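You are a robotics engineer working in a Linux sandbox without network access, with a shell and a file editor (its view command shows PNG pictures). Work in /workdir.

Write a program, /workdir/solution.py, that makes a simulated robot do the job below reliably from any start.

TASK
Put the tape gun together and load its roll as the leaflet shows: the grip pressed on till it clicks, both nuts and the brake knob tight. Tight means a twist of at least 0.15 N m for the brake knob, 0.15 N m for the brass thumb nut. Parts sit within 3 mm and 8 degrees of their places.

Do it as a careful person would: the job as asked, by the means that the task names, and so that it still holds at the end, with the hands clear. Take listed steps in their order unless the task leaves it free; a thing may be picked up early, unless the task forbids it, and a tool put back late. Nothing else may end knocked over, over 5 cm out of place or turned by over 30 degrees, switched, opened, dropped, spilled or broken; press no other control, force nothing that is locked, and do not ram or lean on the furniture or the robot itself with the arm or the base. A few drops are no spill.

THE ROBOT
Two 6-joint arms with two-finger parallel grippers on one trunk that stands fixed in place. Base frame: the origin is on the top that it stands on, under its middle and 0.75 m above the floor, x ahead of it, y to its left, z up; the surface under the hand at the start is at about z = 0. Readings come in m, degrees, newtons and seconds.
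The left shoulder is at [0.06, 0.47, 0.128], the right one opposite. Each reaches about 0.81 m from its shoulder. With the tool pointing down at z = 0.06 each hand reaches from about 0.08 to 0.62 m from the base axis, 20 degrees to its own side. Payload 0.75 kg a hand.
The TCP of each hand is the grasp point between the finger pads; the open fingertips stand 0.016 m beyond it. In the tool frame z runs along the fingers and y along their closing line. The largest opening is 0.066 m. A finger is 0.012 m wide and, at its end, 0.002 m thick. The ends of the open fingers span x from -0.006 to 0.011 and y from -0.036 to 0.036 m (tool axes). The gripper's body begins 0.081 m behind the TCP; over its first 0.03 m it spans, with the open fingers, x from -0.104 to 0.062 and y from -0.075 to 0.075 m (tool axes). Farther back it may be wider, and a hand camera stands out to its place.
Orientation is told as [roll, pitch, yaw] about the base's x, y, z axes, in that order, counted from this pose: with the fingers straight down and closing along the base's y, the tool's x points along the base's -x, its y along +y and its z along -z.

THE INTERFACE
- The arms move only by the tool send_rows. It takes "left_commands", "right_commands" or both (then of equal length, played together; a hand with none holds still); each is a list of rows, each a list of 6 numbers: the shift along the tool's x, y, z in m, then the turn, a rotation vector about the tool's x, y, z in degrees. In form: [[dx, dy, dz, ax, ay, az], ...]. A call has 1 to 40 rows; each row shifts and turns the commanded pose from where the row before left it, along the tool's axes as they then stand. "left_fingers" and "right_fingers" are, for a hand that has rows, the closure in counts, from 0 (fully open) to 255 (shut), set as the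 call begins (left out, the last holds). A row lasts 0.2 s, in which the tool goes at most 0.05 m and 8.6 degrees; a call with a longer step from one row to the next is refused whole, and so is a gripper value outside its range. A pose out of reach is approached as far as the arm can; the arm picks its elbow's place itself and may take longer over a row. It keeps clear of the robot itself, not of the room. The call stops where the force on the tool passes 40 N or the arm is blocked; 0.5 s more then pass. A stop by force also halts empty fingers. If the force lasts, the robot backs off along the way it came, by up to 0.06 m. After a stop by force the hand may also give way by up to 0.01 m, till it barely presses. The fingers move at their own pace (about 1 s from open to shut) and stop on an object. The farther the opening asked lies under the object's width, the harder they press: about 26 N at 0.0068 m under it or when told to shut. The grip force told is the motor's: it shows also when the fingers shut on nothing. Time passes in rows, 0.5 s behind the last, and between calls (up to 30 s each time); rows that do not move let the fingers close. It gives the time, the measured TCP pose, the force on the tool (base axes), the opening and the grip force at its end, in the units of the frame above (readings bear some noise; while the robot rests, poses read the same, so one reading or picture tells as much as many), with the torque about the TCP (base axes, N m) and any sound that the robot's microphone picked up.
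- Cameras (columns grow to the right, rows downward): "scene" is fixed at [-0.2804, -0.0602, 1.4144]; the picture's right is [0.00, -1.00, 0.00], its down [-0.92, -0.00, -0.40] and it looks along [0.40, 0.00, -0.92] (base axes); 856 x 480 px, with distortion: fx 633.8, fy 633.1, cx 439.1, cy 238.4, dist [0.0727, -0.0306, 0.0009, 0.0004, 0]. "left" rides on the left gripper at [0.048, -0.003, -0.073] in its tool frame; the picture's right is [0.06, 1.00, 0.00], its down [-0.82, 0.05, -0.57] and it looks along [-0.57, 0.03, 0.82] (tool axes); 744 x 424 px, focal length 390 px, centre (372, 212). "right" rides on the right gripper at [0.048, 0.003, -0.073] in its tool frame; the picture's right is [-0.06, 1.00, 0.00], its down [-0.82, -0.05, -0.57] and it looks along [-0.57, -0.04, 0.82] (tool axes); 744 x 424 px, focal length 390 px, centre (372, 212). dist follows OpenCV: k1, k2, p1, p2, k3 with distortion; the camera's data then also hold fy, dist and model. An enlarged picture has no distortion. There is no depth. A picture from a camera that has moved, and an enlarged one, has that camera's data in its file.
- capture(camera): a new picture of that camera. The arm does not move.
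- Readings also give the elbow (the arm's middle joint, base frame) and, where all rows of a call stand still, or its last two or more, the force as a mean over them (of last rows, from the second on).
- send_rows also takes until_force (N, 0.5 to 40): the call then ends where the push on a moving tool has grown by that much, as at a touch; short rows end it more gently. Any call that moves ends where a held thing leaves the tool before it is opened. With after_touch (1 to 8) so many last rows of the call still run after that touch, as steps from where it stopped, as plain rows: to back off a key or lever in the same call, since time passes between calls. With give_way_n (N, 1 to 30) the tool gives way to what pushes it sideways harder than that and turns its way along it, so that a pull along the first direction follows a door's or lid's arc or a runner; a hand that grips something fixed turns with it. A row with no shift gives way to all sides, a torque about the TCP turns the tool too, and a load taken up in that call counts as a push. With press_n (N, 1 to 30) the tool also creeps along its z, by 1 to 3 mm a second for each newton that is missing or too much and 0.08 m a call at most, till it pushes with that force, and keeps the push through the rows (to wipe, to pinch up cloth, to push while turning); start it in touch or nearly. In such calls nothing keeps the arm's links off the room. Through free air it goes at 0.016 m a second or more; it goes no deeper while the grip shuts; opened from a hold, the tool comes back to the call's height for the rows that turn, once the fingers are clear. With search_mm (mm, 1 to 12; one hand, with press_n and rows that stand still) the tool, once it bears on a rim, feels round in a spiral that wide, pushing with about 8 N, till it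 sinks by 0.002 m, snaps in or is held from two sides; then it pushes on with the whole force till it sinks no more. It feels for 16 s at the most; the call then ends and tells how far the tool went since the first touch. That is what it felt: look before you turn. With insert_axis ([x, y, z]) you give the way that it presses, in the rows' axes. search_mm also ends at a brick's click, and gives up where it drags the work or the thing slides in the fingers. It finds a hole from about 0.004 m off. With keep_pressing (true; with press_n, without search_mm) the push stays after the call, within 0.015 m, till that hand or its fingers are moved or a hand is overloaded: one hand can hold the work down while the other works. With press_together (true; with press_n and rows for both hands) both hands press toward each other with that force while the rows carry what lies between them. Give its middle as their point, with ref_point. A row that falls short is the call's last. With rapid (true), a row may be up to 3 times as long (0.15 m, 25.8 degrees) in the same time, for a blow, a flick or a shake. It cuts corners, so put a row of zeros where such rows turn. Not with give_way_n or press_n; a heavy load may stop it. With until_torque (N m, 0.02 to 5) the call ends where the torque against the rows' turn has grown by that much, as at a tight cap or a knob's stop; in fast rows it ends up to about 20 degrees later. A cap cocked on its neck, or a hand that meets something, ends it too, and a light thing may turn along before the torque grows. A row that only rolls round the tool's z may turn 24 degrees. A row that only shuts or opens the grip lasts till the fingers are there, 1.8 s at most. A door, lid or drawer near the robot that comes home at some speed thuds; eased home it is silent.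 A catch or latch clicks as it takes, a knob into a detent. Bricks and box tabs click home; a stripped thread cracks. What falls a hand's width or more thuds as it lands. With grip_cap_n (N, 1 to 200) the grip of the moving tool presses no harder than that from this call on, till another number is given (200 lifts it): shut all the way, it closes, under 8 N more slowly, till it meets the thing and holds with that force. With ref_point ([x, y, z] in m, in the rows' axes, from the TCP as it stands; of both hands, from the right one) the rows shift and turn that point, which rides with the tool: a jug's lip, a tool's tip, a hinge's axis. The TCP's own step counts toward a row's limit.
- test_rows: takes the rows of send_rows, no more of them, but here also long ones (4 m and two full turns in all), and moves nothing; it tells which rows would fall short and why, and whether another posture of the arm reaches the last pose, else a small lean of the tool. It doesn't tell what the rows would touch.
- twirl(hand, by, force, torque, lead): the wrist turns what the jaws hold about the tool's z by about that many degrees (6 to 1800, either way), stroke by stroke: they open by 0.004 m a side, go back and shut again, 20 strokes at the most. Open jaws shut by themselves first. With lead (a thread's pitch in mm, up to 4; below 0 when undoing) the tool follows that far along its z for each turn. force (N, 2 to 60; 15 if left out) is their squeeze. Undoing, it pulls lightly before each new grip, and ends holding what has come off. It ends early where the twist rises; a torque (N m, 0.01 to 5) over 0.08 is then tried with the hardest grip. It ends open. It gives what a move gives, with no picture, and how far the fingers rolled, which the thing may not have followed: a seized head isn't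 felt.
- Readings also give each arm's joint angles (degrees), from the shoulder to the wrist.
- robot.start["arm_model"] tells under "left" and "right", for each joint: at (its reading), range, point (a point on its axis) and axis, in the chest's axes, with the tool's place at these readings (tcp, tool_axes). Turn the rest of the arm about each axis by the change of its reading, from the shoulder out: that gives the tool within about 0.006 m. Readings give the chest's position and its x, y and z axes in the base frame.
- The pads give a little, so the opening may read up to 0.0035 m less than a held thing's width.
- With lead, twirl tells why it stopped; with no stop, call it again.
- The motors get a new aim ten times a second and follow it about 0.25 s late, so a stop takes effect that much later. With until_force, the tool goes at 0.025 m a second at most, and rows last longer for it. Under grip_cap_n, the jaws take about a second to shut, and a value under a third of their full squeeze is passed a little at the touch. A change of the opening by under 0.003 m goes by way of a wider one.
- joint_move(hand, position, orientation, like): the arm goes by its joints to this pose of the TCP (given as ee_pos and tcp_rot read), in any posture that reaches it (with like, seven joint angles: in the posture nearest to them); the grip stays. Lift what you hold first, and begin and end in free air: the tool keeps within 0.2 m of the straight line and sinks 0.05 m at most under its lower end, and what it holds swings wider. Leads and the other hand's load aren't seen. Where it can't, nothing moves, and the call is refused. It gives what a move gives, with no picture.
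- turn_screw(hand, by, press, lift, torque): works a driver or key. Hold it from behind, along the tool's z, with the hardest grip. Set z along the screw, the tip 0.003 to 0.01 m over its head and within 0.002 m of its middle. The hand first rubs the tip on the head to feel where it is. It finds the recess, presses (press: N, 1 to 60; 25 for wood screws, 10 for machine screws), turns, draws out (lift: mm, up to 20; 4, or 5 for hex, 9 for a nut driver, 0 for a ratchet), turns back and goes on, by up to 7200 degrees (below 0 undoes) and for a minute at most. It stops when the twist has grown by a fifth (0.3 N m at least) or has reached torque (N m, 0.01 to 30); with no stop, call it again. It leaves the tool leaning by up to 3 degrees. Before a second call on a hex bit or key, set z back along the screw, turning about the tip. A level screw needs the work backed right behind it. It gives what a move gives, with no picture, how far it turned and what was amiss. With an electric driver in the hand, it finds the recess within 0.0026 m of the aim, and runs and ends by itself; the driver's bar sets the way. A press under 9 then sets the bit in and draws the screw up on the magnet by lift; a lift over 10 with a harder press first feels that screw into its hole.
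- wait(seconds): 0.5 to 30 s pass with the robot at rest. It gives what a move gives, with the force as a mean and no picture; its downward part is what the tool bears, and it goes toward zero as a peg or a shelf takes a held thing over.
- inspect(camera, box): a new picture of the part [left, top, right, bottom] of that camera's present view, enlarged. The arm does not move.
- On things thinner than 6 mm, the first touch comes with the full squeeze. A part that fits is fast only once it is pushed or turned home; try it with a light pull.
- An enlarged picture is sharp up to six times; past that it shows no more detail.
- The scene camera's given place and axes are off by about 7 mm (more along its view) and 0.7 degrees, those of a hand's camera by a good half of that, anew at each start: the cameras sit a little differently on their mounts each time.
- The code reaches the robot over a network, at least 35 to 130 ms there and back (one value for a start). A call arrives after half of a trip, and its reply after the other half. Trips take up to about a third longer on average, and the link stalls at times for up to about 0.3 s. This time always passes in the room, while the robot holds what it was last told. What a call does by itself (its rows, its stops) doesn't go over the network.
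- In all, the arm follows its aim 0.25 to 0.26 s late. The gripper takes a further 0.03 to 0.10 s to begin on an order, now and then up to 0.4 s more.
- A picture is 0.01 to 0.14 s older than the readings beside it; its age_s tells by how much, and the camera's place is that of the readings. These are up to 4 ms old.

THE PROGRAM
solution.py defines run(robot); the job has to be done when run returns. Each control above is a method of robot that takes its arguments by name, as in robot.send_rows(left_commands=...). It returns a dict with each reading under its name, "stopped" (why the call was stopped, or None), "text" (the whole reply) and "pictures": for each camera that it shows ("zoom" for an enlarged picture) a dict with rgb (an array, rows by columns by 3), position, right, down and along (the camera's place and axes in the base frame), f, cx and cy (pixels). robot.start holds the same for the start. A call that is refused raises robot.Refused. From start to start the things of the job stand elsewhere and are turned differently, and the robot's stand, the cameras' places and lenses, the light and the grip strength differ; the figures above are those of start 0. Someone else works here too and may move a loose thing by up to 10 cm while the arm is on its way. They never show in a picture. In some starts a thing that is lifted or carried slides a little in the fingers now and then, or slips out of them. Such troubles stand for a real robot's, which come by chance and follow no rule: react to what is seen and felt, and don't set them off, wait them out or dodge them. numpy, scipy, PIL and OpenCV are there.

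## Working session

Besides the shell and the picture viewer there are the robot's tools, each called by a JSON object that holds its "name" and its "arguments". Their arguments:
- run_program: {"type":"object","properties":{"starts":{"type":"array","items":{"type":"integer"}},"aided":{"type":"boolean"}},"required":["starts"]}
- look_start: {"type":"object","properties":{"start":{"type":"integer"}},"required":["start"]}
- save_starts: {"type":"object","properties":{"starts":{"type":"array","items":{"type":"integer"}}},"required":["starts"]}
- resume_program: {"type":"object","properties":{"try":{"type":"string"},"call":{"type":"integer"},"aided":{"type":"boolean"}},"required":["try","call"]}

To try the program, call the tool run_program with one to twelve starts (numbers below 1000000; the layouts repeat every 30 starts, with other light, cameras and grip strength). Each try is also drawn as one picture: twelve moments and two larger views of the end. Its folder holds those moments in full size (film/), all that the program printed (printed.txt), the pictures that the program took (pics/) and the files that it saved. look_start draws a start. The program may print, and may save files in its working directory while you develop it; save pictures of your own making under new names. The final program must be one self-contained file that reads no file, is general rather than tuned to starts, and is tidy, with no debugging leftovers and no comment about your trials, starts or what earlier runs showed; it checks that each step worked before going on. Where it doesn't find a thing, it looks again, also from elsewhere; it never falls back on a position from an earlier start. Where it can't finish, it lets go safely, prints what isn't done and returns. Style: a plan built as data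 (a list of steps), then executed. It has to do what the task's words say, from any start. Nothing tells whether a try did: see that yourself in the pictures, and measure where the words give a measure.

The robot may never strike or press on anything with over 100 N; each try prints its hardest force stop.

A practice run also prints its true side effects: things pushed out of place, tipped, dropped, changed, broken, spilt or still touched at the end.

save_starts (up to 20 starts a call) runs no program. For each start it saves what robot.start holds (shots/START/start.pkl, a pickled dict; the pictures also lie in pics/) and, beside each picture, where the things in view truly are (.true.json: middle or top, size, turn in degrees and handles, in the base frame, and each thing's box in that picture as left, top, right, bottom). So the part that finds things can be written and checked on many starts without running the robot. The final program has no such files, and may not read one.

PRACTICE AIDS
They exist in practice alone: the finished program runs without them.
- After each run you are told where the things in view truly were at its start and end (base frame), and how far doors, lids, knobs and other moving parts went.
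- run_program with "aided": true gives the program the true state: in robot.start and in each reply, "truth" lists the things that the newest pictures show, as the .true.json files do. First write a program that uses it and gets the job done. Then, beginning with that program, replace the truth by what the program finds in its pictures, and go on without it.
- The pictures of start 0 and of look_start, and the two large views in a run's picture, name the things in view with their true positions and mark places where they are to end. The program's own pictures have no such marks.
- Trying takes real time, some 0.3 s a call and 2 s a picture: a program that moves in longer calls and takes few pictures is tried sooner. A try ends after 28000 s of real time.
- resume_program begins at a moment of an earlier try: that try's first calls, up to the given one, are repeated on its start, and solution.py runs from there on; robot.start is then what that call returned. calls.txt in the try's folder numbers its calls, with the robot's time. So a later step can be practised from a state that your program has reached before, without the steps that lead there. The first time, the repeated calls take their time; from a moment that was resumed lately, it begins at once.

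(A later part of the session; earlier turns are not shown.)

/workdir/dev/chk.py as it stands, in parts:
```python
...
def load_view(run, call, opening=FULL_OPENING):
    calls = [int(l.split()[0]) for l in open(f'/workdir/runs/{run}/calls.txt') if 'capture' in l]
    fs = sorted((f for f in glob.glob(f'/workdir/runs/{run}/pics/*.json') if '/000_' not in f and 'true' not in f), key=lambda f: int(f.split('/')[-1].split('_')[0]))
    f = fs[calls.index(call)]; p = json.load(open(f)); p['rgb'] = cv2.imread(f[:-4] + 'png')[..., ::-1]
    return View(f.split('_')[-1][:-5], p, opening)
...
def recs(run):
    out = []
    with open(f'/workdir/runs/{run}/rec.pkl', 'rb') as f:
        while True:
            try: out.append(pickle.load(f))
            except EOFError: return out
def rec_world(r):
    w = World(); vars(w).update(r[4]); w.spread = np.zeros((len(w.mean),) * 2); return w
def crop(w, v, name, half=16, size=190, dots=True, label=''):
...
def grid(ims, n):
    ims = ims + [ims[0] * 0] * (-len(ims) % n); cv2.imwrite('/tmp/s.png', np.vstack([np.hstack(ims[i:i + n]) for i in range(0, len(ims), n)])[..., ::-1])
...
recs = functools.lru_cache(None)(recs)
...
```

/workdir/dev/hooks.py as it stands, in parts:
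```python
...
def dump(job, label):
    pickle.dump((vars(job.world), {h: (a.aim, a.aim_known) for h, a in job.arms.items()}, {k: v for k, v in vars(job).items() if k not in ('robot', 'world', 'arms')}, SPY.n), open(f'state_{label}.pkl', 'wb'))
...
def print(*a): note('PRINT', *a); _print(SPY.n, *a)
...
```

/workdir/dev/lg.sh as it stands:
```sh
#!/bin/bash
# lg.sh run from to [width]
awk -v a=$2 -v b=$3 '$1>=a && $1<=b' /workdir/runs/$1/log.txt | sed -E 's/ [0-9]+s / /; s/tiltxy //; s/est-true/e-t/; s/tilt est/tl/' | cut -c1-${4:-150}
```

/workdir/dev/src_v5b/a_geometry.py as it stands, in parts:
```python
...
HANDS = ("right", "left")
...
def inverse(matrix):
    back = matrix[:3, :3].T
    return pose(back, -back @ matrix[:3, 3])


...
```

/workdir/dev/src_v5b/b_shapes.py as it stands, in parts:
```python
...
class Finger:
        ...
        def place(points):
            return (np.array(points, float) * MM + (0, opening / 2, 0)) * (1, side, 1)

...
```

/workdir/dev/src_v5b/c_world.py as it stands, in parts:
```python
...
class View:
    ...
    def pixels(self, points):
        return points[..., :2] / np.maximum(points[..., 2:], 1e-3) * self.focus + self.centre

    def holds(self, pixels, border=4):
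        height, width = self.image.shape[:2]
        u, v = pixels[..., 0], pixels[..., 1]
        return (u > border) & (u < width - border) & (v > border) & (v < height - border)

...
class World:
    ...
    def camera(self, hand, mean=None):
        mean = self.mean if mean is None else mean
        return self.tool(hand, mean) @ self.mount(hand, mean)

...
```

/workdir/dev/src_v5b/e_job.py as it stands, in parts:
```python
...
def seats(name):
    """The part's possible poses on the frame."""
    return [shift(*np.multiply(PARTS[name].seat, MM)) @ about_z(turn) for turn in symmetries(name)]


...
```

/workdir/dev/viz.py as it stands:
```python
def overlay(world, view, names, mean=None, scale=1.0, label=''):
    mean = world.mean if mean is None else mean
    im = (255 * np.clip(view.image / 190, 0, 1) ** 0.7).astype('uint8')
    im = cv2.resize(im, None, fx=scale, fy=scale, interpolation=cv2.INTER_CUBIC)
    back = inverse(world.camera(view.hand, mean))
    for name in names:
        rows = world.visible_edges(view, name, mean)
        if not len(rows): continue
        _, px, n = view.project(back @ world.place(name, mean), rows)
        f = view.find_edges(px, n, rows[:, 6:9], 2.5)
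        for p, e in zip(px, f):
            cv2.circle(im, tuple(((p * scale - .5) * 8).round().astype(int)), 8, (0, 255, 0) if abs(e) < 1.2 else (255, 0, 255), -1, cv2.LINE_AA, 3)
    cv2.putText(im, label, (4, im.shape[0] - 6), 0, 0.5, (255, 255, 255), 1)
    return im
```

```bash
cd /workdir; cat dev/src/b_shapes.py
```

```text
# ----------------------------------------------------------------- shapes

# How the colour steps at an outline, inside less outside; ANY takes every step.
ANY = (0, 0, 0)
BLUE = (-0.7, -0.1, 0.7)
RED = (0.4, -0.9, 0.15)
GREEN = (-0.4, 0.8, -0.4)
PALE = (0.2, 0.5, 0.85)
DARK = (-0.58, -0.58, -0.58)
BLACK = (-0.7, -0.7, -0.1)
STEEL = (-0.7, 0, 0.7)     # coils are full of edges: of these, the outermost one counts
DAYLIGHT = (-0.1, 0.1)
BRASS = (0.25, -1.0)


def circle(radius, x=0.0, y=0.0, corners=48):
    angles = np.arange(corners) * 2 * np.pi / corners
    return np.c_[x + radius * np.cos(angles), y + radius * np.sin(angles)]


def hull(*outlines):
    points = np.vstack(outlines)
    return points[ConvexHull(points).vertices]


def rectangle(x0, y0, x1, y1, rounding=0.0):
    if not rounding:
        return np.array([[x0, y0], [x1, y0], [x1, y1], [x0, y1]], float)
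    return hull(*[circle(rounding, x, y, 16)
                  for x, y in rectangle(x0 + rounding, y0 + rounding, x1 - rounding, y1 - rounding)])


def planes_round(points):
    """The faces of the convex body round these points, as rows of normal and offset."""
    return np.unique(ConvexHull(points).equations.round(6), axis=0)


def edge_rows(points, tangents, tint, weight, rough=0.0):
    """Edge samples: place, direction (with the inside on its left), colour step, weight and roughness."""
    rows = np.empty((len(points), 11))
    rows[:, :3], rows[:, 3:6], rows[:, 6:9], rows[:, 9], rows[:, 10] = points, tangents, tint, weight, rough
    return rows


def walk_round(corners, step):
    """Evenly spaced points on a closed outline, and its direction at each."""
    sides = np.roll(corners, -1, 0) - corners
    lengths = np.linalg.norm(sides, axis=1)
    ends = np.cumsum(lengths)
    count = max(12, round(ends[-1] / step))
    along = (np.arange(count) + 0.5) * ends[-1] / count
    side = np.searchsorted(ends, along)
    tangents = sides[side] / lengths[side, None]
    return corners[side] + sides[side] - tangents * (ends[side] - along)[:, None], tangents


class Rim:
    """A level outline that shows from everywhere above, as that of a bore."""
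    planes = None

    def __init__(self, outline, z, tint=DARK, step=1.5, weight=1.0, rough=0.0):
        self.corners, self.top, self.tint, self.weight = outline * MM, z * MM, tint, weight
        self.step, self.rough = step * MM, rough * MM
        self.xy, tangents = walk_round(self.corners, self.step)
        self.normals = tangents[:, ::-1] * (1, -1)

    def level_edge(self, chosen, z, tint, weight, outward=0.0):
        normals = self.normals[chosen]
        points = np.c_[self.xy[chosen] + normals * np.reshape(outward, (-1, 1)), np.broadcast_to(z, len(normals))]
        return edge_rows(points, np.c_[-normals[:, 1], normals[:, 0], np.zeros(len(normals))], tint, weight, self.rough)

    def edges(self, eye):
        return self.level_edge(slice(None), self.top, self.tint, self.weight)


class Prism(Rim):
    """An upright body whose edges may be rounded (soft). The weights tell how far its near
    top edge (crease), near bottom edge (foot), far top edge and flanks are trusted."""

    def __init__(self, outline, bottom, top, tint=ANY, step=3.0, soft=0.0, crease=0.0, foot=1.0, far=1.0,
                 flank=1.0, rough=0.0):
        super().__init__(outline, top, tint, step, rough=rough)
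        sides = np.roll(self.corners, -1, 0) - self.corners
        self.side_normals = sides[:, ::-1] * (1, -1) / np.linalg.norm(sides, axis=1, keepdims=True)
        self.bottom, self.soft = bottom * MM, soft * MM
        self.crease, self.foot, self.far, self.flank = crease, foot, far, flank
        every = 3 if len(self.corners) >= 48 else 1
        wide, narrow = self.corners[::every], (self.corners - self.soft * self.side_normals)[::every]
        layers = (narrow, self.bottom), (wide, self.bottom + self.soft), (wide, self.top - self.soft), (narrow, self.top)
        self.planes = planes_round(np.vstack([np.c_[ring, np.full(len(ring), z)] for ring, z in layers]))

    def points(self):
        return np.vstack([np.c_[self.xy, np.full(len(self.xy), z)] for z in (self.bottom, self.top)])

    def edges(self, eye):
        ahead = ((eye[:2] - self.xy) * self.normals).sum(1) + self.soft
        near = ahead > 0
        rows = [self.level_edge(near, self.top, ANY, self.crease)]
        for chosen, z, weight in (~near, self.top - self.soft, self.far), (near, self.bottom + self.soft, self.foot):
            slope = np.arctan2(-ahead[chosen], eye[2] - z)
            rows.append(self.level_edge(chosen, z + self.soft * np.sin(slope), self.tint, weight,
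                                        self.soft * (np.cos(slope) - 1)))
        facing = ((eye[:2] - self.corners) * self.side_normals).sum(1) > 0
        heights = np.arange(self.bottom + self.soft + self.step, self.top - self.soft - self.step / 2, self.step)
        for corner in np.flatnonzero(facing != np.roll(facing, 1)):
            points = np.c_[np.tile(self.corners[corner], (len(heights), 1)), heights]
            rows.append(edge_rows(points, (0, 0, -1 if facing[corner] else 1), self.tint, self.flank, self.rough))
        return np.vstack(rows)


class Barrel:
    """A cylinder that lies along x with its axis at height z. Only its outline is trusted."""

    def __init__(self, radius, x0, x1, z, tint=ANY, step=2.0, rough=0.0):
        self.corners = np.vstack([np.c_[np.full(24, x), circle(radius, 0, z, 24)] for x in (x0, x1)]) * MM
        self.planes, self.tint, self.step, self.rough = planes_round(self.corners), tint, step * MM, rough * MM

    def points(self):
        return self.corners

    def edges(self, eye):
        rays = self.corners - eye
        ahead = rays.mean(0)
        right = np.cross(ahead, (1, 0, 0))
        picture = rays @ np.c_[right, np.cross(right, ahead)] / (rays @ ahead)[:, None]
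        outline = self.corners[ConvexHull(picture).vertices]
        return edge_rows(*walk_round(outline, self.step), self.tint, 1, self.rough)


class Finger:
    """One finger (side +1 or -1) in the tool's frame, with the block it grows from."""

    def __init__(self, side, opening):
        def place(points):
            return (np.array(points, float) * MM + (0, opening / 2, 0)) * (1, side, 1)

        near, far, outer = (8.4, 0, 16), (-1.65, 0, 16), (8.4, 1.65, 16)
        far_root, outer_root = (-22.9, 5.85, -44), (20.3, 28.2, -44)
        self.planes = planes_round(place([near, far, outer, (-1.65, 1.65, 16), far_root, outer_root,
                                          (20.3, 5.85, -44), (-22.9, 28.2, -44)]))
        self.root = planes_round(place([(x, y, z) for x in (-23, 23) for y in (5, 50) for z in (-68, -40)]))
        rows = []
        for a, b, shares in ((outer_root, outer, np.linspace(0.35, 0.96, 16)), (near, far, np.linspace(0.2, 0.8, 8)),
                             (far, far_root, np.linspace(0.04, 0.9, 16))):
            a, b = place([a, b])
            rows.append(edge_rows(a + np.outer(shares, b - a), side * (b - a) / np.linalg.norm(b - a), BLACK, 1))
        self.rows = np.vstack(rows)


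@dataclass
class Paint:
    """The colour on a ring round a shape's origin: log red and log blue over green, and log brightness."""
    radius: float
    z: float
    hue: tuple
    brightness: float

    def matches(self, colours):
        logs = np.log(colours + 3)
        hue = np.stack([logs[..., 0] - logs[..., 1], logs[..., 2] - logs[..., 1]], -1) - DAYLIGHT
        wanted = np.array(self.hue)
        strength = np.clip(hue @ wanted / (wanted @ wanted + 1e-9), 0.25, 1.5)
        return ((np.linalg.norm(hue - strength[..., None] * wanted, axis=-1) < 0.17 + 0.15 * np.linalg.norm(wanted))
                & (np.abs(logs.mean(-1) - np.log(80) - self.brightness) < 0.75))


class Shape:
    """The period is the turn, in degrees, after which it looks the same; 0 for a round one."""

    def __init__(self, paint, *pieces, period=0):
        self.paint, self.pieces, self.period = paint, pieces, period * DEG
        bodies = [piece for piece in pieces if piece.planes is not None]
        self.solids = [piece.planes for piece in bodies]
        self.points = np.vstack([piece.points() for piece in bodies])
        self.radius, self.height = np.hypot(*self.points.T[:2]).max(), self.points[:, 2].max()

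    def edges(self, eye):
        rows = np.vstack([piece.edges(eye) for piece in self.pieces])
        return rows[rows[:, 9] > 0]


def blocked(solids, eye, points, wider, higher):
    """Which points lie behind one of the solids, these made wider and higher by so much."""
    hidden = np.zeros(len(points), bool)
    for planes in solids:
        level = np.abs(planes[:, 2]) > 0.99
        offsets = planes[:, 3] - np.where(level, higher, wider)
        at_point, at_eye = points @ planes[:, :3].T + offsets, planes[:, :3] @ eye + offsets
        share = at_point / np.where(at_point == at_eye, 1e-12, at_point - at_eye)
        enter = np.where(at_point > 0, np.where(at_eye < 0, share, 2), 0).max(1)
        leave = np.where((at_point <= 0) & (at_eye > 0), share, 1).min(1)
        hidden |= enter < leave
    return hidden


def arm_of_bar(x, y):
    """Half of the side bar, without the edges that lie inside the other half."""
    piece = Prism(hull(circle(12), circle(12, x, y)), 0, 6, BLUE, step=2.5)
    along = piece.xy @ (x, y) / np.hypot(x, y) > 3.5 * MM
    piece.xy, piece.normals, piece.flank = piece.xy[along], piece.normals[along], 0
    return piece


# The frame has its origin under the axle and its x along the handle.
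CORNER_POST, MIDDLE_POST, INNER_POST, SHORT_POST = (-5, -128), (40, -110), (75, -72), (-5, -98)
PLATE_TOP, SHOULDER_TOP, STUD_TOP, PIN_TOP, AXLE_TOP, HANDLE_TOP, PEG_TOP = 3.8, 57, 74.5, 64.8, 96, 16, 24.5
PLATE = hull(circle(33.8), circle(13.9, *CORNER_POST), circle(20, *MIDDLE_POST), circle(13.9, *INNER_POST),
             [(105.2, -12), (83, 24.7), (105, 20)])
BAR_ENDS = [np.subtract(post, MIDDLE_POST) for post in (CORNER_POST, INNER_POST)]
KNOB_ANGLES = np.arange(72) * 5 * DEG
KNOB_OUTLINE = circle(1, corners=72) * (16.75 - 1.2 * np.cos(6 * KNOB_ANGLES))[:, None]


def post(place, radius, bottom, top):
    return Prism(circle(radius, *place), bottom, top, step=4, foot=0, far=0, flank=0.7)


SHAPES = {
    "frame": Shape(
        Paint(20, PLATE_TOP, (-0.7, 0.55), -0.4),
        Prism(PLATE, 0.8, PLATE_TOP, BLUE, step=4, flank=0),
        Prism(rectangle(83.5, -11.9, 187.7, 21.9, 4), 0, HANDLE_TOP, BLACK, step=4, soft=4, foot=0, flank=0),
        post((0, 0), 3.9, PLATE_TOP, AXLE_TOP - 2), post(SHORT_POST, 4.9, PLATE_TOP, 31),
        *[post(place, 4.95, PLATE_TOP, SHOULDER_TOP) for place in (CORNER_POST, MIDDLE_POST, INNER_POST)],
        *[post(place, 2.9, SHOULDER_TOP - 1, STUD_TOP - 1) for place in (CORNER_POST, INNER_POST)],
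        *[Prism(circle(3, x, 5), HANDLE_TOP, PEG_TOP - 3, step=1.5, foot=0, far=0) for x in (103, 168)], period=360),
    "grip": Shape(
        Paint(8, 16, (1.1, 0.05), -0.4),
        Prism(rectangle(-52.6, -17, 52.6, 17, 4.5), 0, 16, RED, soft=4.5, flank=0.5), period=180),
    "guide roller": Shape(
        Paint(7.3, 52, (0, 0), 0.35),
        Prism(circle(9.1), 0, 52, step=2, soft=0.4, crease=0.3, foot=0.5), Rim(circle(5.5), 51.7)),
    "press roller": Shape(
        Paint(11, 52, (-0.07, 0.11), -1.05),
        Prism(circle(16), 0, 52, DARK, step=2.5, crease=0.3, foot=0.5), Rim(circle(5.5), 52)),
    "wiper": Shape(
        Paint(5, 52, (0.2, -1.05), -0.1),
        Prism(rectangle(-8.3, -24.8, 8.3, 24.8), 0, 52.2, step=2.5, soft=0.3, crease=0.2, foot=0.7),
        Prism(rectangle(-29.7, -21.8, -8, -19.5), 2.5, 49.8, foot=0.5, far=0.5, flank=0.5),
        Rim(circle(5.5, 0, -15), 52), Rim(circle(5.5, 0, 15), 52), period=360),
    "side bar": Shape(
        Paint(7.5, 6, (-0.95, 0.58), -0.7),
        *[arm_of_bar(*end) for end in BAR_ENDS],
        *[Rim(circle(3.5, *end), 6, ANY, weight=0.7) for end in [(0, 0)] + BAR_ENDS], period=360),
    "nut": Shape(
        Paint(8, 12.5, BRASS, -0.55),
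        Prism(circle(12), 4.9, 12.3, step=2, crease=1, foot=0.5, rough=0.25),
        Prism(circle(7), 0, 4.9, foot=0, far=0, flank=0), Rim(circle(3.2), 13, ANY, step=1)),
    "washer": Shape(
        Paint(12, 4, (-0.8, -0.35), -0.4),
        Prism(circle(20), 0, 4, GREEN, step=2.5, flank=0), Rim(circle(4.3), 4, ANY, weight=0.5)),
    "hub": Shape(
        Paint(7.7, 53, (0.7, -0.65), -0.1),
        Prism(circle(45), 0, 3, RED, step=4, flank=0),
        Prism(circle(11), 3, 53, step=2, crease=0.7, foot=0, flank=0), Rim(circle(4.3), 53)),
    "roll": Shape(
        Paint(48, 48, (0.4, -0.57), -0.35),
        Prism(circle(55), 0, 48, step=5, crease=0.5, foot=0.5), Rim(circle(41), 48, PALE, step=4),
        Rim(circle(38), 48, ANY, step=4, weight=0.5)),
    "disc": Shape(
        Paint(28, 3, (0, 0), 0.3),
        Prism(circle(43), 0, 3, PALE, step=4, flank=0),
        Prism(circle(12), 3, 10, step=2.5, foot=0, far=0.5, flank=0), Rim(circle(4.3), 10)),
    "spring": Shape(
        Paint(5.8, 11.5, (0, 0), 0.15),
        Prism(circle(6.7), 0.2, 11.8, STEEL, step=1, soft=1.1, flank=0.5, rough=0.2)),
    "knob": Shape(
        Paint(10, 16, (-0.08, 0.11), -1.0),
        Prism(KNOB_OUTLINE, 4.4, 15.6, BLACK, step=2, foot=0.5, flank=0),
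        Prism(circle(8), 0, 4.4, foot=0, far=0, flank=0), Rim(circle(4.3), 16, step=1), period=60),
    # Parts that have fallen over; on its side, a part has its top toward x.
    "nut upside down": Shape(
        Paint(5, 13, BRASS, -0.55),
        Prism(circle(12), 0.7, 8.1, step=2, crease=1, foot=0.5, rough=0.25),
        Prism(circle(7), 8.1, 13, step=2, crease=1, foot=0, far=0.5, flank=0), Rim(circle(3.2), 13, ANY, step=1)),
    "nut on its side": Shape(
        Paint(2.5, 23, BRASS, -0.3),
        Barrel(12, -3.7, 3.7, 12, rough=0.25), Barrel(7, -8.6, -3.7, 12, step=1.2), period=360),
    "knob upside down": Shape(
        Paint(11, 12, (-0.08, 0.11), -1.0),
        Prism(KNOB_OUTLINE[::-1, ::-1], 0.4, 11.6, BLACK, step=2, foot=0.5, flank=0),
        Prism(circle(8), 11.6, 16, step=2, crease=1, foot=0.5, far=0.5, flank=0), Rim(circle(4.3), 16, ANY, step=1),
        period=60),
    "knob on its side": Shape(
        Paint(4, 31, (-0.08, 0.11), -1.0),
        Barrel(16.9, -5.6, 5.6, 16, BLACK, rough=1), Barrel(8, -10, -5.6, 16, BLACK, step=1.2), period=360),
    "spring on its side": Shape(
        Paint(4, 12, (0, 0), 0.15), Barrel(6.1, -5.7, 5.7, 6.7, STEEL, step=1, rough=0.35), period=180),
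    "guide roller on its side": Shape(Paint(4, 17, (0, 0), 0.35), Barrel(9.1, -26, 26, 9.1), period=180),
    "press roller on its side": Shape(
        Paint(8, 30, (-0.07, 0.11), -1.05), Barrel(16, -26, 26, 16, DARK, step=2.5), period=180),
}
FALLS = (" upside down", " on its side")


def kind_of(name):
    return re.sub("first |second ", "", name)


def shape_of(name):
    return SHAPES[kind_of(name)]


def part_of(name):
    return re.sub("|".join(FALLS), "", name)


def guises(name):
    """The names of a part as it stands, and as it may lie after a fall."""
    return [name] + [name + fall for fall in FALLS if kind_of(name + fall) in SHAPES]
```

```bash
cd /workdir; for r in 67 66 70; do n=$(grep "STEP 15" runs/031_start$r/log.txt | cut -d' ' -f1); m=$(grep "STEP 16" runs/031_start$r/log.txt | cut -d' ' -f1); echo == $r; dev/lg.sh 031_start$r $((n+12)) ${m:-760} 190 | head -36; done; cat dev/ov.py
```

```text
== 67
743 settle miss [-0.4 -0. 0.7] turn [-0.3 0. 0.2] push -1.2 aside [0.5 -1.] w 29.0 F [1.2 -0.7 0.6]
744 fingers 0.0 -> 16.8 33.0
745 lift 25 z 93.4 push -11.7
746 track left fits 1 roll 0.97/48
746 roll in left [2.9 -46.3 48.3] [0.4 0.2] yaw -0.2 e-t [-1.9 -0.5 3.] tl 1.6 true 2 yaw -93.0
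747 lift 59 z 164.7 push -11.8
748 travel left [320.8 143.9 174.5] yaw -14 floor 154 miss [2.9 -3. 5.]
749 track left fits 1 roll 0.95/47
749 roll in left [3.1 -46.3 48.3] [0.2 0.2] yaw -0.2 e-t [-0.2 -0.6 1.7] tl 1.4 true 1 yaw -91.0
749 PRINT load the roll: the frame is not where it was
753 travel left [220. 360. 240.] yaw -0 floor 154 miss [-2.2 0.1 4.5]
755 travel right [210.5 20.7 171.4] yaw 0 floor 101 miss [-2.1 1.6 7.5]
756 track right fits 3 frame 0.97/73, grip 0.97/88, press roller 0.68/24, wiper 1.00/90, side bar 0.69/54, first nut 0.92/67, second nut 0.90/65, hub 0.62/49
756 frame in None [307.2 100.1 -0.] [0. -0.1] yaw -73.8 e-t [1.5 -0.8 -0.] tl 0.1 true 0 yaw -74.0
756 hub in frame [0.5 -0.8 8.2] [-0.8 -0.] yaw -120.0 e-t [0.6 -0.6 0.2] tl 0.7 true 0 yaw -90.0
757 travel right [220. -360. 240.] yaw -0 floor 105 miss [-0.5 -4.1 4.1]
758 travel left [172.5 -3.8 73.4] yaw 1 floor 135 miss [-1.4 -0.6 2.4]
759 approach miss [0.4 -0.8 0.4] turn [0.1 0. 0.1] push -2.7 aside [-1. -1.4] w 16.8 F [0.9 -0.9 -1.2]
== 66
782 settle miss [0.4 -0.2 0.1] turn [-0.1 -0.4 -0.] push -5.4 aside [3.9 -3.8] w 28.6 F [-1.3 0.5 1.1]
783 fingers 0.0 -> 16.6 32.9
784 lift 25 z 90.9 push -14.0
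785 track left fits 1 roll 0.95/60
785 roll in left [2.8 46.4 48.9] [0.4 -0.1] yaw -179.8 e-t [-1.2 -1.3 1.9] tl 1.1 true 1 yaw -92.0
786 lift 61 z 161.1 push -15.0
787 travel left [343.1 51.9 175.1] yaw -12 floor 154 miss [-0. -6.1 7.5]
788 track left fits 1 roll 0.97/62
788 roll in left [2.9 46.3 48.9] [0.3 -0.1] yaw -179.8 e-t [-2.2 -1.4 1.1] tl 1.2 true 1 yaw -89.0
788 track left fits 2 ~frame 1.00/13, grip 0.86/78
788 frame in None [350. 97.2 0.] [-0.1 0.] yaw -87.3 e-t [-0.9 -2.5 0.] tl 0.1 true 0 yaw -87.0
788 hub in frame [0.5 -0. 8.7] [-1. -0.1] yaw 75.0 e-t [-1. -2.3 0.7] tl 1.0 true 0 yaw -83.0
789 approach miss [-0.8 2. -3.6] turn [0.5 0.2 0.] push -3.9 aside [-0.8 -4.1] w 16.5 F [1.9 -0.7 -0.5]
790 track left fits 1 roll 0.95/61
790 roll in left [2.9 46.2 48.9] [0.3 0.] yaw -179.8 e-t [-1.1 -1.8 1.2] tl 0.6 true 1 yaw -89.0
790 track left fits 2 ~frame 1.00/9, grip 0.85/77
790 frame in None [350.4 97. 0.] [-0.1 0.] yaw -87.4 e-t [-0.5 -2.8 0.] tl 0.1 true 0 yaw -87.0
790 hub in frame [0.5 -0. 8.8] [-1. -0.2] yaw 75.0 e-t [-0.7 -2.6 0.8] tl 1.0 true 0 yaw -83.0
791 approach miss [0.5 0.4 0.6] turn [-0. 0.3 -0.1] push -4.5 aside [-0.3 -3.7] w 16.5 F [0.5 -1. 0.1]
794 settle miss [-0. 0.5 1.8] turn [-0.3 -0.1 -0.1] push -9.8 aside [1. -2.7] w 16.5 F [1.3 -1. 0.]
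797 sink miss [0.5 0.3 -77.8] turn [-0.2 -0.2 0.3] push -11.4 aside [1.5 -1.1] w 16.5 F [2. -2.9 -0.8]
807 sink miss [0.4 -1.1 -0.3] turn [-0.2 -0.2 -0.] push -1.9 aside [1.5 -4.6] w 16.5 F [-0.1 0. 5.8]
807 LOWERED roll height 0.3
809 fingers 26.5 -> 26.6 0.1
810 lift 60 z 115.5 push -26.0
811 fingers 66.0 -> 65.4 0.1
812 track left fits 2 frame 0.89/23, grip 0.87/52, hub 0.97/23, roll 0.99/112
812 frame in None [350.1 97.2 0.] [-0.1 0.] yaw -87.1 e-t [-0.8 -2.5 0.] tl 0.1 true 0 yaw -87.0
812 roll in frame [-0.3 -0.2 11.4] [-0.3 -0.] yaw -105.0 e-t [-1.1 -1.5 0.4] tl 0.3 true 0 yaw -89.0
812 STEP 16 put the retaining disc on
== 70
721 settle miss [-0.4 0. 0.4] turn [-0.2 0.1 0.1] push -7.8 aside [1.9 -1.] w 28.9 F [1.8 -1. 0.]
722 fingers 0.0 -> 16.3 33.0
723 lift 25 z 87.9 push -18.1
724 track left fits 1 roll 0.94/56
724 roll in left [3.2 46.1 48.8] [-0.5 0.] yaw 179.9 e-t [-5.1 -0.6 2.4] tl 1.9 true 1 yaw -96.0
725 lift 66 z 159.0 push -19.1
726 travel left [290.5 29.1 174.7] yaw -11 floor 154 miss [0.7 -2.1 9.]
727 track left fits 1 roll 0.97/58
727 roll in left [3.1 46.2 48.8] [-0.4 0.1] yaw 179.9 e-t [-4.6 -0.6 1.9] tl 1.2 true 1 yaw -107.0
727 track left fits 2 ~frame 1.00/13, grip 0.95/86
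727 frame in None [297.3 74.7 -0.] [0. -0.] yaw -86.3 e-t [-4.2 -1.9 -0.] tl 0.1 true 0 yaw -86.0
727 hub in frame [0.3 -0.3 9.] [-0.8 -0.1] yaw 75.0 e-t [-5. -1.6 1.] tl 0.7 true 0 yaw -88.0
728 approach miss [-1.5 1. -0.1] turn [-0.2 0.2 -0.2] push -8.9 aside [-0.8 -1.1] w 16.3 F [1.3 -1.7 0.7]
729 track left fits 1 roll 0.98/58
729 roll in left [3.2 46.1 48.8] [-0.5 0.1] yaw 179.9 e-t [-4.6 -0.3 1.4] tl 0.3 true 1 yaw -107.0
729 track left fits 2 ~frame 1.00/11, grip 0.92/84
729 frame in None [297.3 74.7 -0.] [0. -0.] yaw -86.4 e-t [-4.2 -1.9 -0.] tl 0.1 true 0 yaw -86.0
729 hub in frame [0.3 -0.3 9.1] [-0.7 -0.1] yaw 75.0 e-t [-5. -1.6 1.] tl 0.7 true 0 yaw -88.0
730 approach miss [0.1 0.6 1.5] turn [-0.4 0.1 -0.2] push -10.4 aside [-0.8 -0.5] w 16.3 F [1.5 -2.1 0.7]
734 settle miss [-0.2 -0.3 0.7] turn [-0.5 0.1 0.1] push -22.2 aside [0.6 -0.8] w 16.3 F [-0.3 0.2 -2.7]
738 sink miss [-0.1 -0.6 -76.7] turn [-0.2 -0.1 0.1] push -23.8 aside [0.4 0.5] w 16.3 F [2.6 -5.9 -0.7]
750 sink miss [-0.1 -0. -0.4] turn [0.4 0.2 -0.] push 0.0 aside [0.1 -1.5] w 16.3 F [-1.2 1.7 5.8]
750 LOWERED roll height 0.4
752 fingers 26.3 -> 26.2 0.0
754 lift 60 z 120.7 push -27.3
755 fingers 66.0 -> 66.1 0.0
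756 track left fits 2 frame 0.80/19, grip 0.87/48, hub 0.97/23, roll 0.99/110
756 frame in None [297.5 74.2 -0.] [0. -0.] yaw -86.4 e-t [-4. -2.4 -0.] tl 0.1 true 0 yaw -86.0
756 roll in frame [0.2 -0. 11.9] [-0.3 0.] yaw -105.0 e-t [-4.5 -1. 0.9] tl 0.3 true 0 yaw -108.0
756 STEP 16 put the retaining disc on
"""ov.py run pattern... -> /tmp/s.png"""
import sys, glob, cv2
sys.path.insert(0,'/workdir/dev'); from sheet import sheet
run=sys.argv[1]; scale=float(sys.argv[2]); fs=[]
for a in sys.argv[3:]:
    if ':' in a: run,a=a.split(':')
    d=glob.glob(f'/workdir/runs/{run}*')[0]
    fs+=sorted(glob.glob(f'{d}/ov/{int(a):04d}_*'))[-1:] if a.isdigit() else sorted(glob.glob(f'{d}/ov/*{a}*'))
print(len(fs)); sheet([cv2.imread(f)[...,::-1] for f in fs],max(1,min(len(fs),int(1600/(744*scale)))),gamma=1,scale=scale)
```

```bash
cd /workdir; dev/lg.sh 031_start73 940 1000 200 | cut -c1-200; python3 dev/ov.py 031_start73 1 $(ls runs/031_start73/ov | awk -F_ '$1>=960 && $1<=975 {print $1+0}' | uniq)
```

```text
940 track left fits 7 frame 1.00/17, grip 0.81/51, roll 1.00/28, disc 0.99/41
940 frame in None [353.8 67.6 -0.] [0. -0.] yaw -89.5 e-t [2.8 0.6 -0.] tl 0.1 true 0 yaw -90.0
940 disc in frame [-0.8 -0.1 61.5] [-0. -0.4] yaw 75.0 e-t [2.7 1.4 0.5] tl 0.3 true 0 yaw -88.0
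941 approach miss [-1. -0.4 2.5] turn [-0.4 -0.1 0.3] push -18.4 aside [0.9 -1.7] w 12.3 F [3. -5.7 0.7]
949 settle miss [-0.5 -0. -4.] turn [0.4 0.2 -0.1] push -6.0 aside [0.9 -3.2] w 12.3 F [0.1 0.6 0.7]
956 sink miss [-0.7 -0.4 -20.] turn [-0.1 0.3 -0.] push 0.8 aside [-0.1 -2.9] w 12.3 F [0.1 -0.6 1.3]
957 sink miss [-0.2 0.6 -11.8] turn [-0.1 0.4 -0.] push 2.6 aside [-0.2 -2.2] w 12.3 F [0.4 0.3 9.9]
962 sink miss [-0. 0.1 0.5] turn [-0.1 -0. -0.1] push 1.6 aside [0.1 -3.] w 12.3 F [0.8 0.3 9.9]
962 LOWERED spring height -0.5
964 fingers 22.3 -> 21.8 0.0
965 lift 32 z 123.8 push -19.6
966 fingers 66.0 -> 65.9 0.1
967 track left fits 12 ~frame 0.89/11, grip 0.82/31, roll 0.70/31, disc 1.00/56, ~spring 0.43/16
967 frame in None [353.3 64.8 -0.] [0. -0.] yaw -89.7 e-t [2.3 -0.2 -0.] tl 0.1 true 0 yaw -90.0
967 spring in frame [0. 0. 70.8] [0. 0.] yaw 75.0 e-t [2.4 0.8 -0.2] tl 0.1 true 0 yaw -90.0
968 travel left [319.5 69.5 154.8] yaw -10 floor 121 miss [0.8 -1.7 3.2]
969 track left fits 2 frame 0.90/22, guide roller 1.00/21, wiper 0.91/42, side bar 1.00/26, first nut 0.89/64, roll 0.95/82, disc 0.86/63, ~spring 0.47/18
969 frame in None [354.2 64.8 -0.] [0. -0.] yaw -90.4 e-t [3.2 -0.2 -0.] tl 0.1 true 0 yaw -90.0
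969 spring in frame [0. 0. 70.8] [0. 0.] yaw 75.0 e-t [3.3 0.7 -0.2] tl 0.1 true 0 yaw -90.0
970 travel left [321.7 105.2 169.6] yaw -55 floor 120 miss [-1.4 -1.4 14.5]
971 track left fits 2 frame 1.00/37, grip 0.71/64, wiper 0.97/78, side bar 0.97/34, second nut 0.92/67, roll 0.99/86, disc 0.94/68, ~spring 0.46/11
971 frame in None [354.3 65.4 -0.] [0. -0.] yaw -90.3 e-t [3.3 0.4 -0.] tl 0.1 true 0 yaw -90.0
971 spring in frame [0. 0. 70.8] [0. 0.] yaw 75.0 e-t [3.3 1.3 -0.2] tl 0.1 true 0 yaw -90.0
972 travel left [331.8 51.1 198.9] yaw 25 floor 120 miss [1.8 -2.2 2.7]
973 track left fits 2 frame 0.96/33, grip 1.00/65, ~guide roller 1.00/13, ~press roller 0.89/9, wiper 1.00/85, side bar 0.89/42, first nut 0.95/60, second nut 0.85/29, roll 1.00/69, disc 0.97/73, ~spr
973 frame in None [354.1 65.2 -0.] [0. -0.] yaw -90.4 e-t [3.1 0.2 -0.] tl 0.1 true 0 yaw -90.0
973 spring in frame [0. 0. 70.8] [0. 0.] yaw 75.0 e-t [3.2 1.2 -0.2] tl 0.1 true 0 yaw -90.0
973 PRINT put the brake spring on: the spring does not show on the frame
977 travel left [220. 360. 240.] yaw -0 floor 120 miss [-1. 0.8 2.9]
979 travel right [246.4 13.6 166.5] yaw 0 floor 102 miss [-0.6 0.9 5.9]
980 track right fits 2 frame 0.98/61, grip 0.99/60, press roller 1.00/47, wiper 1.00/75, side bar 1.00/80, first nut 0.92/67, second nut 0.94/68, roll 0.99/69, disc 0.95/71
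980 frame in None [354.7 65.3 -0.] [0. -0.] yaw -90.1 e-t [3.7 0.3 -0.] tl 0.1 true 0 yaw -90.0
980 disc in frame [-0.5 -0.5 60.8] [-0.2 -0.3] yaw 75.0 e-t [3.2 1.7 -0.2] tl 0.3 true 0 yaw -88.0
981 travel right [220. -360. 240.] yaw -0 floor 103 miss [-1.8 -3.2 3.7]
982 travel left [320.4 67.2 154.8] yaw -10 floor 120 miss [-0.8 -3.4 6.1]
983 track left fits 2 frame 0.84/24, guide roller 1.00/22, wiper 1.00/41, side bar 1.00/23, first nut 0.93/67, roll 0.98/84, disc 0.99/77
983 frame in None [354.5 65. -0.] [0. -0.] yaw -90.3 e-t [3.5 -0. -0.] tl 0.1 true 0 yaw -90.0
983 disc in frame [-0.5 -0.5 60.8] [-0.3 -0.3] yaw 75.0 e-t [3. 1.4 -0.2] tl 0.3 true 0 yaw -88.0
983 track left fits 1 ~spring 0.40/12
983 spring in frame [0. 0. 70.8] [0. 0.] yaw -0.0 e-t [3.5 0.9 -0.2] tl 0.1 true 0 yaw -90.0
983 track left fits 1 ~spring 0.30/11
983 spring in frame [0. 0. 74.8] [0. 0.] yaw -0.0 e-t [3.5 0.9 3.8] tl 0.1 true 0 yaw -90.0
983 track left fits 1 ~spring 0.39/15
983 spring in frame [0. 0. 78.8] [0. 0.] yaw -0.0 e-t [3.5 0.9 7.8] tl 0.1 true 0 yaw -90.0
983 track left fits 1 ~spring 0.53/20
983 spring in frame [0. 0. 82.8] [0. 0.] yaw -0.0 e-t [3.5 0.9 11.8] tl 0.1 true 0 yaw -90.0
983 track left fits 1 ~spring 0.40/15
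983 spring in frame [0. 0. 86.8] [0. 0.] yaw -0.0 e-t [3.5 0.9 15.8] tl 0.1 true 0 yaw -90.0
983 track left fits 1 ~spring 0.36/17
983 spring in frame [0. 0. 90.8] [0. 0.] yaw -0.0 e-t [3.5 0.9 19.8] tl 0.1 true 0 yaw -90.0
983 track left fits 1 ~spring 0.18/9
983 spring in frame [0. 0. 94.8] [0. 0.] yaw -0.0 e-t [3.5 0.9 23.8] tl 0.1 true 0 yaw -90.0
984 travel left [322.5 102.8 169.6] yaw -55 floor 120 miss [-1.2 0.7 18.9]
985 track left fits 2 frame 0.95/39, grip 0.82/75, wiper 0.97/77, side bar 0.92/32, second nut 0.94/67, roll 0.98/85, disc 0.94/73
985 frame in None [354.5 65.3 -0.] [0. -0.] yaw -90.3 e-t [3.5 0.3 -0.] tl 0.1 true 0 yaw -90.0
985 disc in frame [-0.5 -0.6 60.8] [-0.3 -0.1] yaw 75.0 e-t [3. 1.8 -0.2] tl 0.2 true 0 yaw -88.0
985 track left fits 1 ~spring 0.47/8
985 spring in frame [0. 0. 70.8] [0. 0.] yaw -0.0 e-t [3.6 1.3 -0.2] tl 0.1 true 0 yaw -90.0
985 track left fits 1 ~spring 0.17/6
985 spring in frame [0. 0. 74.8] [0. 0.] yaw -0.0 e-t [3.6 1.3 3.8] tl 0.1 true 0 yaw -90.0
985 track left fits 1 ~spring 0.42/16
985 spring in frame [0. 0. 78.8] [0. 0.] yaw -0.0 e-t [3.6 1.3 7.8] tl 0.1 true 0 yaw -90.0
985 track left fits 1 ~spring 0.41/15
985 spring in frame [0. 0. 82.8] [0. 0.] yaw -0.0 e-t [3.6 1.3 11.8] tl 0.1 true 0 yaw -90.0
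985 track left fits 1 ~spring 0.16/6
985 spring in frame [0. 0. 86.8] [0. 0.] yaw -0.0 e-t [3.6 1.3 15.8] tl 0.1 true 0 yaw -90.0
985 track left fits 1 ~spring 0.23/11
985 spring in frame [0. 0. 90.8] [0. 0.] yaw -0.0 e-t [3.6 1.3 19.8] tl 0.1 true 0 yaw -90.0
985 track left fits 1 ~spring 0.12/6
985 spring in frame [0. 0. 94.8] [0. 0.] yaw -0.0 e-t [3.6 1.3 23.8] tl 0.1 true 0 yaw -90.0
986 travel left [332.6 48.8 198.9] yaw 25 floor 120 miss [-0.4 -0.2 7.2]
987 track left fits 2 frame 0.93/36, grip 0.96/65, ~guide roller 1.00/14, ~press roller 0.93/11, wiper 1.00/85, side bar 0.94/44, first nut 0.93/57, second nut 1.00/25, roll 1.00/69, disc 0.99/78
987 frame in None [354.6 65. -0.] [0. -0.] yaw -90.3 e-t [3.6 0. -0.] tl 0.1 true 0 yaw -90.0
987 disc in frame [-0.4 -0.6 60.8] [-0.3 -0.2] yaw 75.0 e-t [3. 1.4 -0.2] tl 0.2 true 0 yaw -88.0
987 track left fits 1 ~spring 0.41/16
987 spring in frame [0. 0. 70.8] [0. 0.] yaw -0.0 e-t [3.6 1. -0.2] tl 0.1 true 0 yaw -90.0
987 track left fits 1 ~spring 0.34/13
987 spring in frame [0. 0. 74.8] [0. 0.] yaw -0.0 e-t [3.6 1. 3.8] tl 0.1 true 0 yaw -90.0
987 track left fits 1 ~spring 0.38/19
987 spring in frame [0. 0. 78.8] [0. 0.] yaw -0.0 e-t [3.6 1. 7.8] tl 0.1 true 0 yaw -90.0
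987 track left fits 1 ~spring 0.32/16
987 spring in frame [0. 0. 82.8] [0. 0.] yaw -0.0 e-t [3.6 1. 11.8] tl 0.1 true 0 yaw -90.0
987 track left fits 1 ~spring 0.32/16
987 spring in frame [0. 0. 86.8] [0. 0.] yaw -0.0 e-t [3.6 0.9 15.8] tl 0.1 true 0 yaw -90.0
987 track left fits 1 ~spring 0.31/15
987 spring in frame [0. 0. 90.8] [0. 0.] yaw -0.0 e-t [3.6 0.9 19.8] tl 0.1 true 0 yaw -90.0
987 track left fits 1 ~spring 0.18/9
987 spring in frame [0. 0. 94.8] [0. 0.] yaw -0.0 e-t [3.6 0.9 23.8] tl 0.1 true 0 yaw -90.0
988 travel left [311.6 67.4 178.] yaw -0 floor 120 miss [-2.3 1.1 20.6]
989 discover left spring False [0.18/9, 0.00/0] 
990 travel left [304.4 62.6 179.5] yaw -0 floor 120 miss [-0.7 -1. 6.]
991 discover left spring False [None, 0.00/0] 
992 travel left [220. 360. 240.] yaw -0 floor 120 miss [-0.4 3.4 1.3]
993 travel right [302.7 -61.5 179.9] yaw -0 floor 101 miss [-3.5 1.1 6.9]
994 discover right spring False [None, None] 
995 travel right [220. -360. 240.] yaw -0 floor 101 miss [-2. -2.5 3.2]
996 travel left [164.4 62.6 179.5] yaw -0 floor 102 miss [-0. -2. 6.5]
997 discover left spring False [None, None] 
998 travel left [304.4 212.6 179.5] yaw -0 floor 101 miss [1.2 2.2 11.7]
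999 discover left spring False [None, None] 
1000 travel left [220. 360. 240.] yaw -0 floor 51 miss [-2.3 3.1 3.1]
4
```

```bash
cd /workdir; cat > dev/t_seat.py <<'E'
exec(open('/workdir/dev/chk.py').read())
import sys
# pictures after the spring was mounted: crops with the model's dots
def cases(prefixes):
    for run in sorted(r for p in prefixes for r in os.listdir('/workdir/runs') if r.startswith(p)):
        try: R = recs(run)
        except Exception: continue
        seen = set()
        for r in R:
            th = r[4]['things']
            if 'spring' in th and th['spring'][0] == 'frame' and 'knob' in th and th['knob'][0] is None and r[0] not in seen and not any(p in HANDS for p, _ in th.values()):
                seen.add(r[0]); yield run, r
if __name__ == '__main__':
    ims = []
    count = {}
    for run, r in cases(sys.argv[1:]):
        count[run] = count.get(run, 0) + 1
        if count[run] > 4: continue
        w = rec_world(copy.deepcopy(r)); v = load_view(run, r[0], r[2])
        rel = inverse(w.camera(v.hand)) @ w.place('spring'); p = v.pixels(rel[:3, 3])
        if not v.holds(p): continue
        ims.append(crop(w, v, 'spring', 18, 200, True, f'{run[-2:]} {r[0]}'))
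    grid(ims, 8)
E
grep -n "^import\|^from" dev/core.py | head; sed -i '2s/.*/import sys, os/' dev/t_seat.py; python3 dev/t_seat.py 031
```

```text
1:import glob, pickle, json, os, sys, time
4:from sheet import sheet
```

View /tmp/s.png

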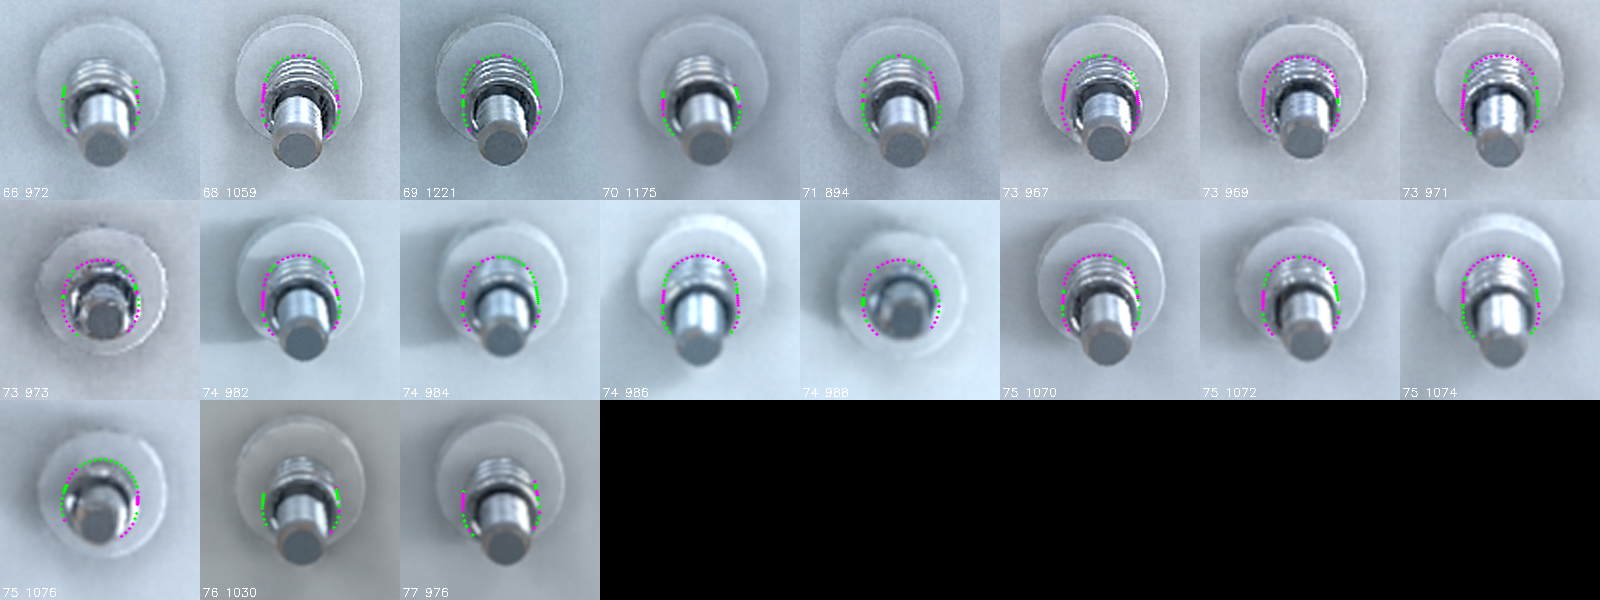

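```bash
cd /workdir; cat > dev/t_seat.py <<'E'
exec(open('/workdir/dev/chk.py').read())
import sys, os
def cases(prefixes):
    for run in sorted(r for p in prefixes for r in os.listdir('/workdir/runs') if r.startswith(p)):
        try: R = recs(run)
        except Exception: continue
        last = {}
        for r in R: last[r[0]] = r if ('frame' in r[3] or 'disc' in r[3] or r[0] not in last) else last[r[0]]
        on = False; n = {True: 0, False: 0}
        for r in last.values():
            th = r[4]['things']
            if 'disc' in th and th['disc'][0] == 'frame' and 'knob' in th and th['knob'][0] is None and not any(p in HANDS for p, _ in th.values()) and ('disc' in r[3] or 'roll' in r[3]):
                t = [t for t in r[5] if t['name'] == 'brake spring']
                on = bool(t) and t[0]['foot_top_z'][0] > 0.06
                n[on] += 1
                if n[on] <= 4: yield run, r, on
def load(prefixes):
    out = []
    for run, r, on in cases(prefixes):
        w = rec_world(copy.deepcopy(r)); v = load_view(run, r[0], r[2])
        w.things['spring'] = 'frame', seats('spring')[0]; w.mean[w.slots['spring']] = 0
        rel = inverse(w.camera(v.hand)) @ w.place('spring')
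        if v.holds(v.pixels(rel[:3, 3]), 30): out.append((run, r[0], on, w, v))
    return out
if __name__ == '__main__':
    C = load(sys.argv[1:]); pickle.dump([(a, b, c, vars(w), v.hand, v.opening) for a, b, c, w, v in C], open('/tmp/seat.pkl', 'wb'))
    print(sum(c[2] for c in C), len(C))
    grid([crop(w, v, 'spring', 16, 130, False, f'{run[-2:]} {n} {int(on)}') for run, n, on, w, v in sorted(C, key=lambda c: c[2])][:120], 12)
E
python3 dev/t_seat.py 031 028
```

```text
Traceback (most recent call last):
  File "/workdir/dev/t_seat.py", line 26, in <module>
    C = load(sys.argv[1:]); pickle.dump([(a, b, c, vars(w), v.hand, v.opening) for a, b, c, w, v in C], open('/tmp/seat.pkl', 'wb'))
  File "/workdir/dev/t_seat.py", line 21, in load
    w.things['spring'] = 'frame', seats('spring')[0]; w.mean[w.slots['spring']] = 0
                                                             ~~~~~~~^^^^^^^^^^
KeyError: 'spring'
```

```bash
cd /workdir; sed -i "s/w.things\['spring'\] = 'frame', seats('spring')\[0\]; w.mean\[w.slots\['spring'\]\] = 0/w.put('spring', 'frame', seats('spring')[0], doubt('spring', 0.6, 2, 1, 3))/" dev/t_seat.py; python3 dev/t_seat.py 031 028
```

```text
32 58
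```

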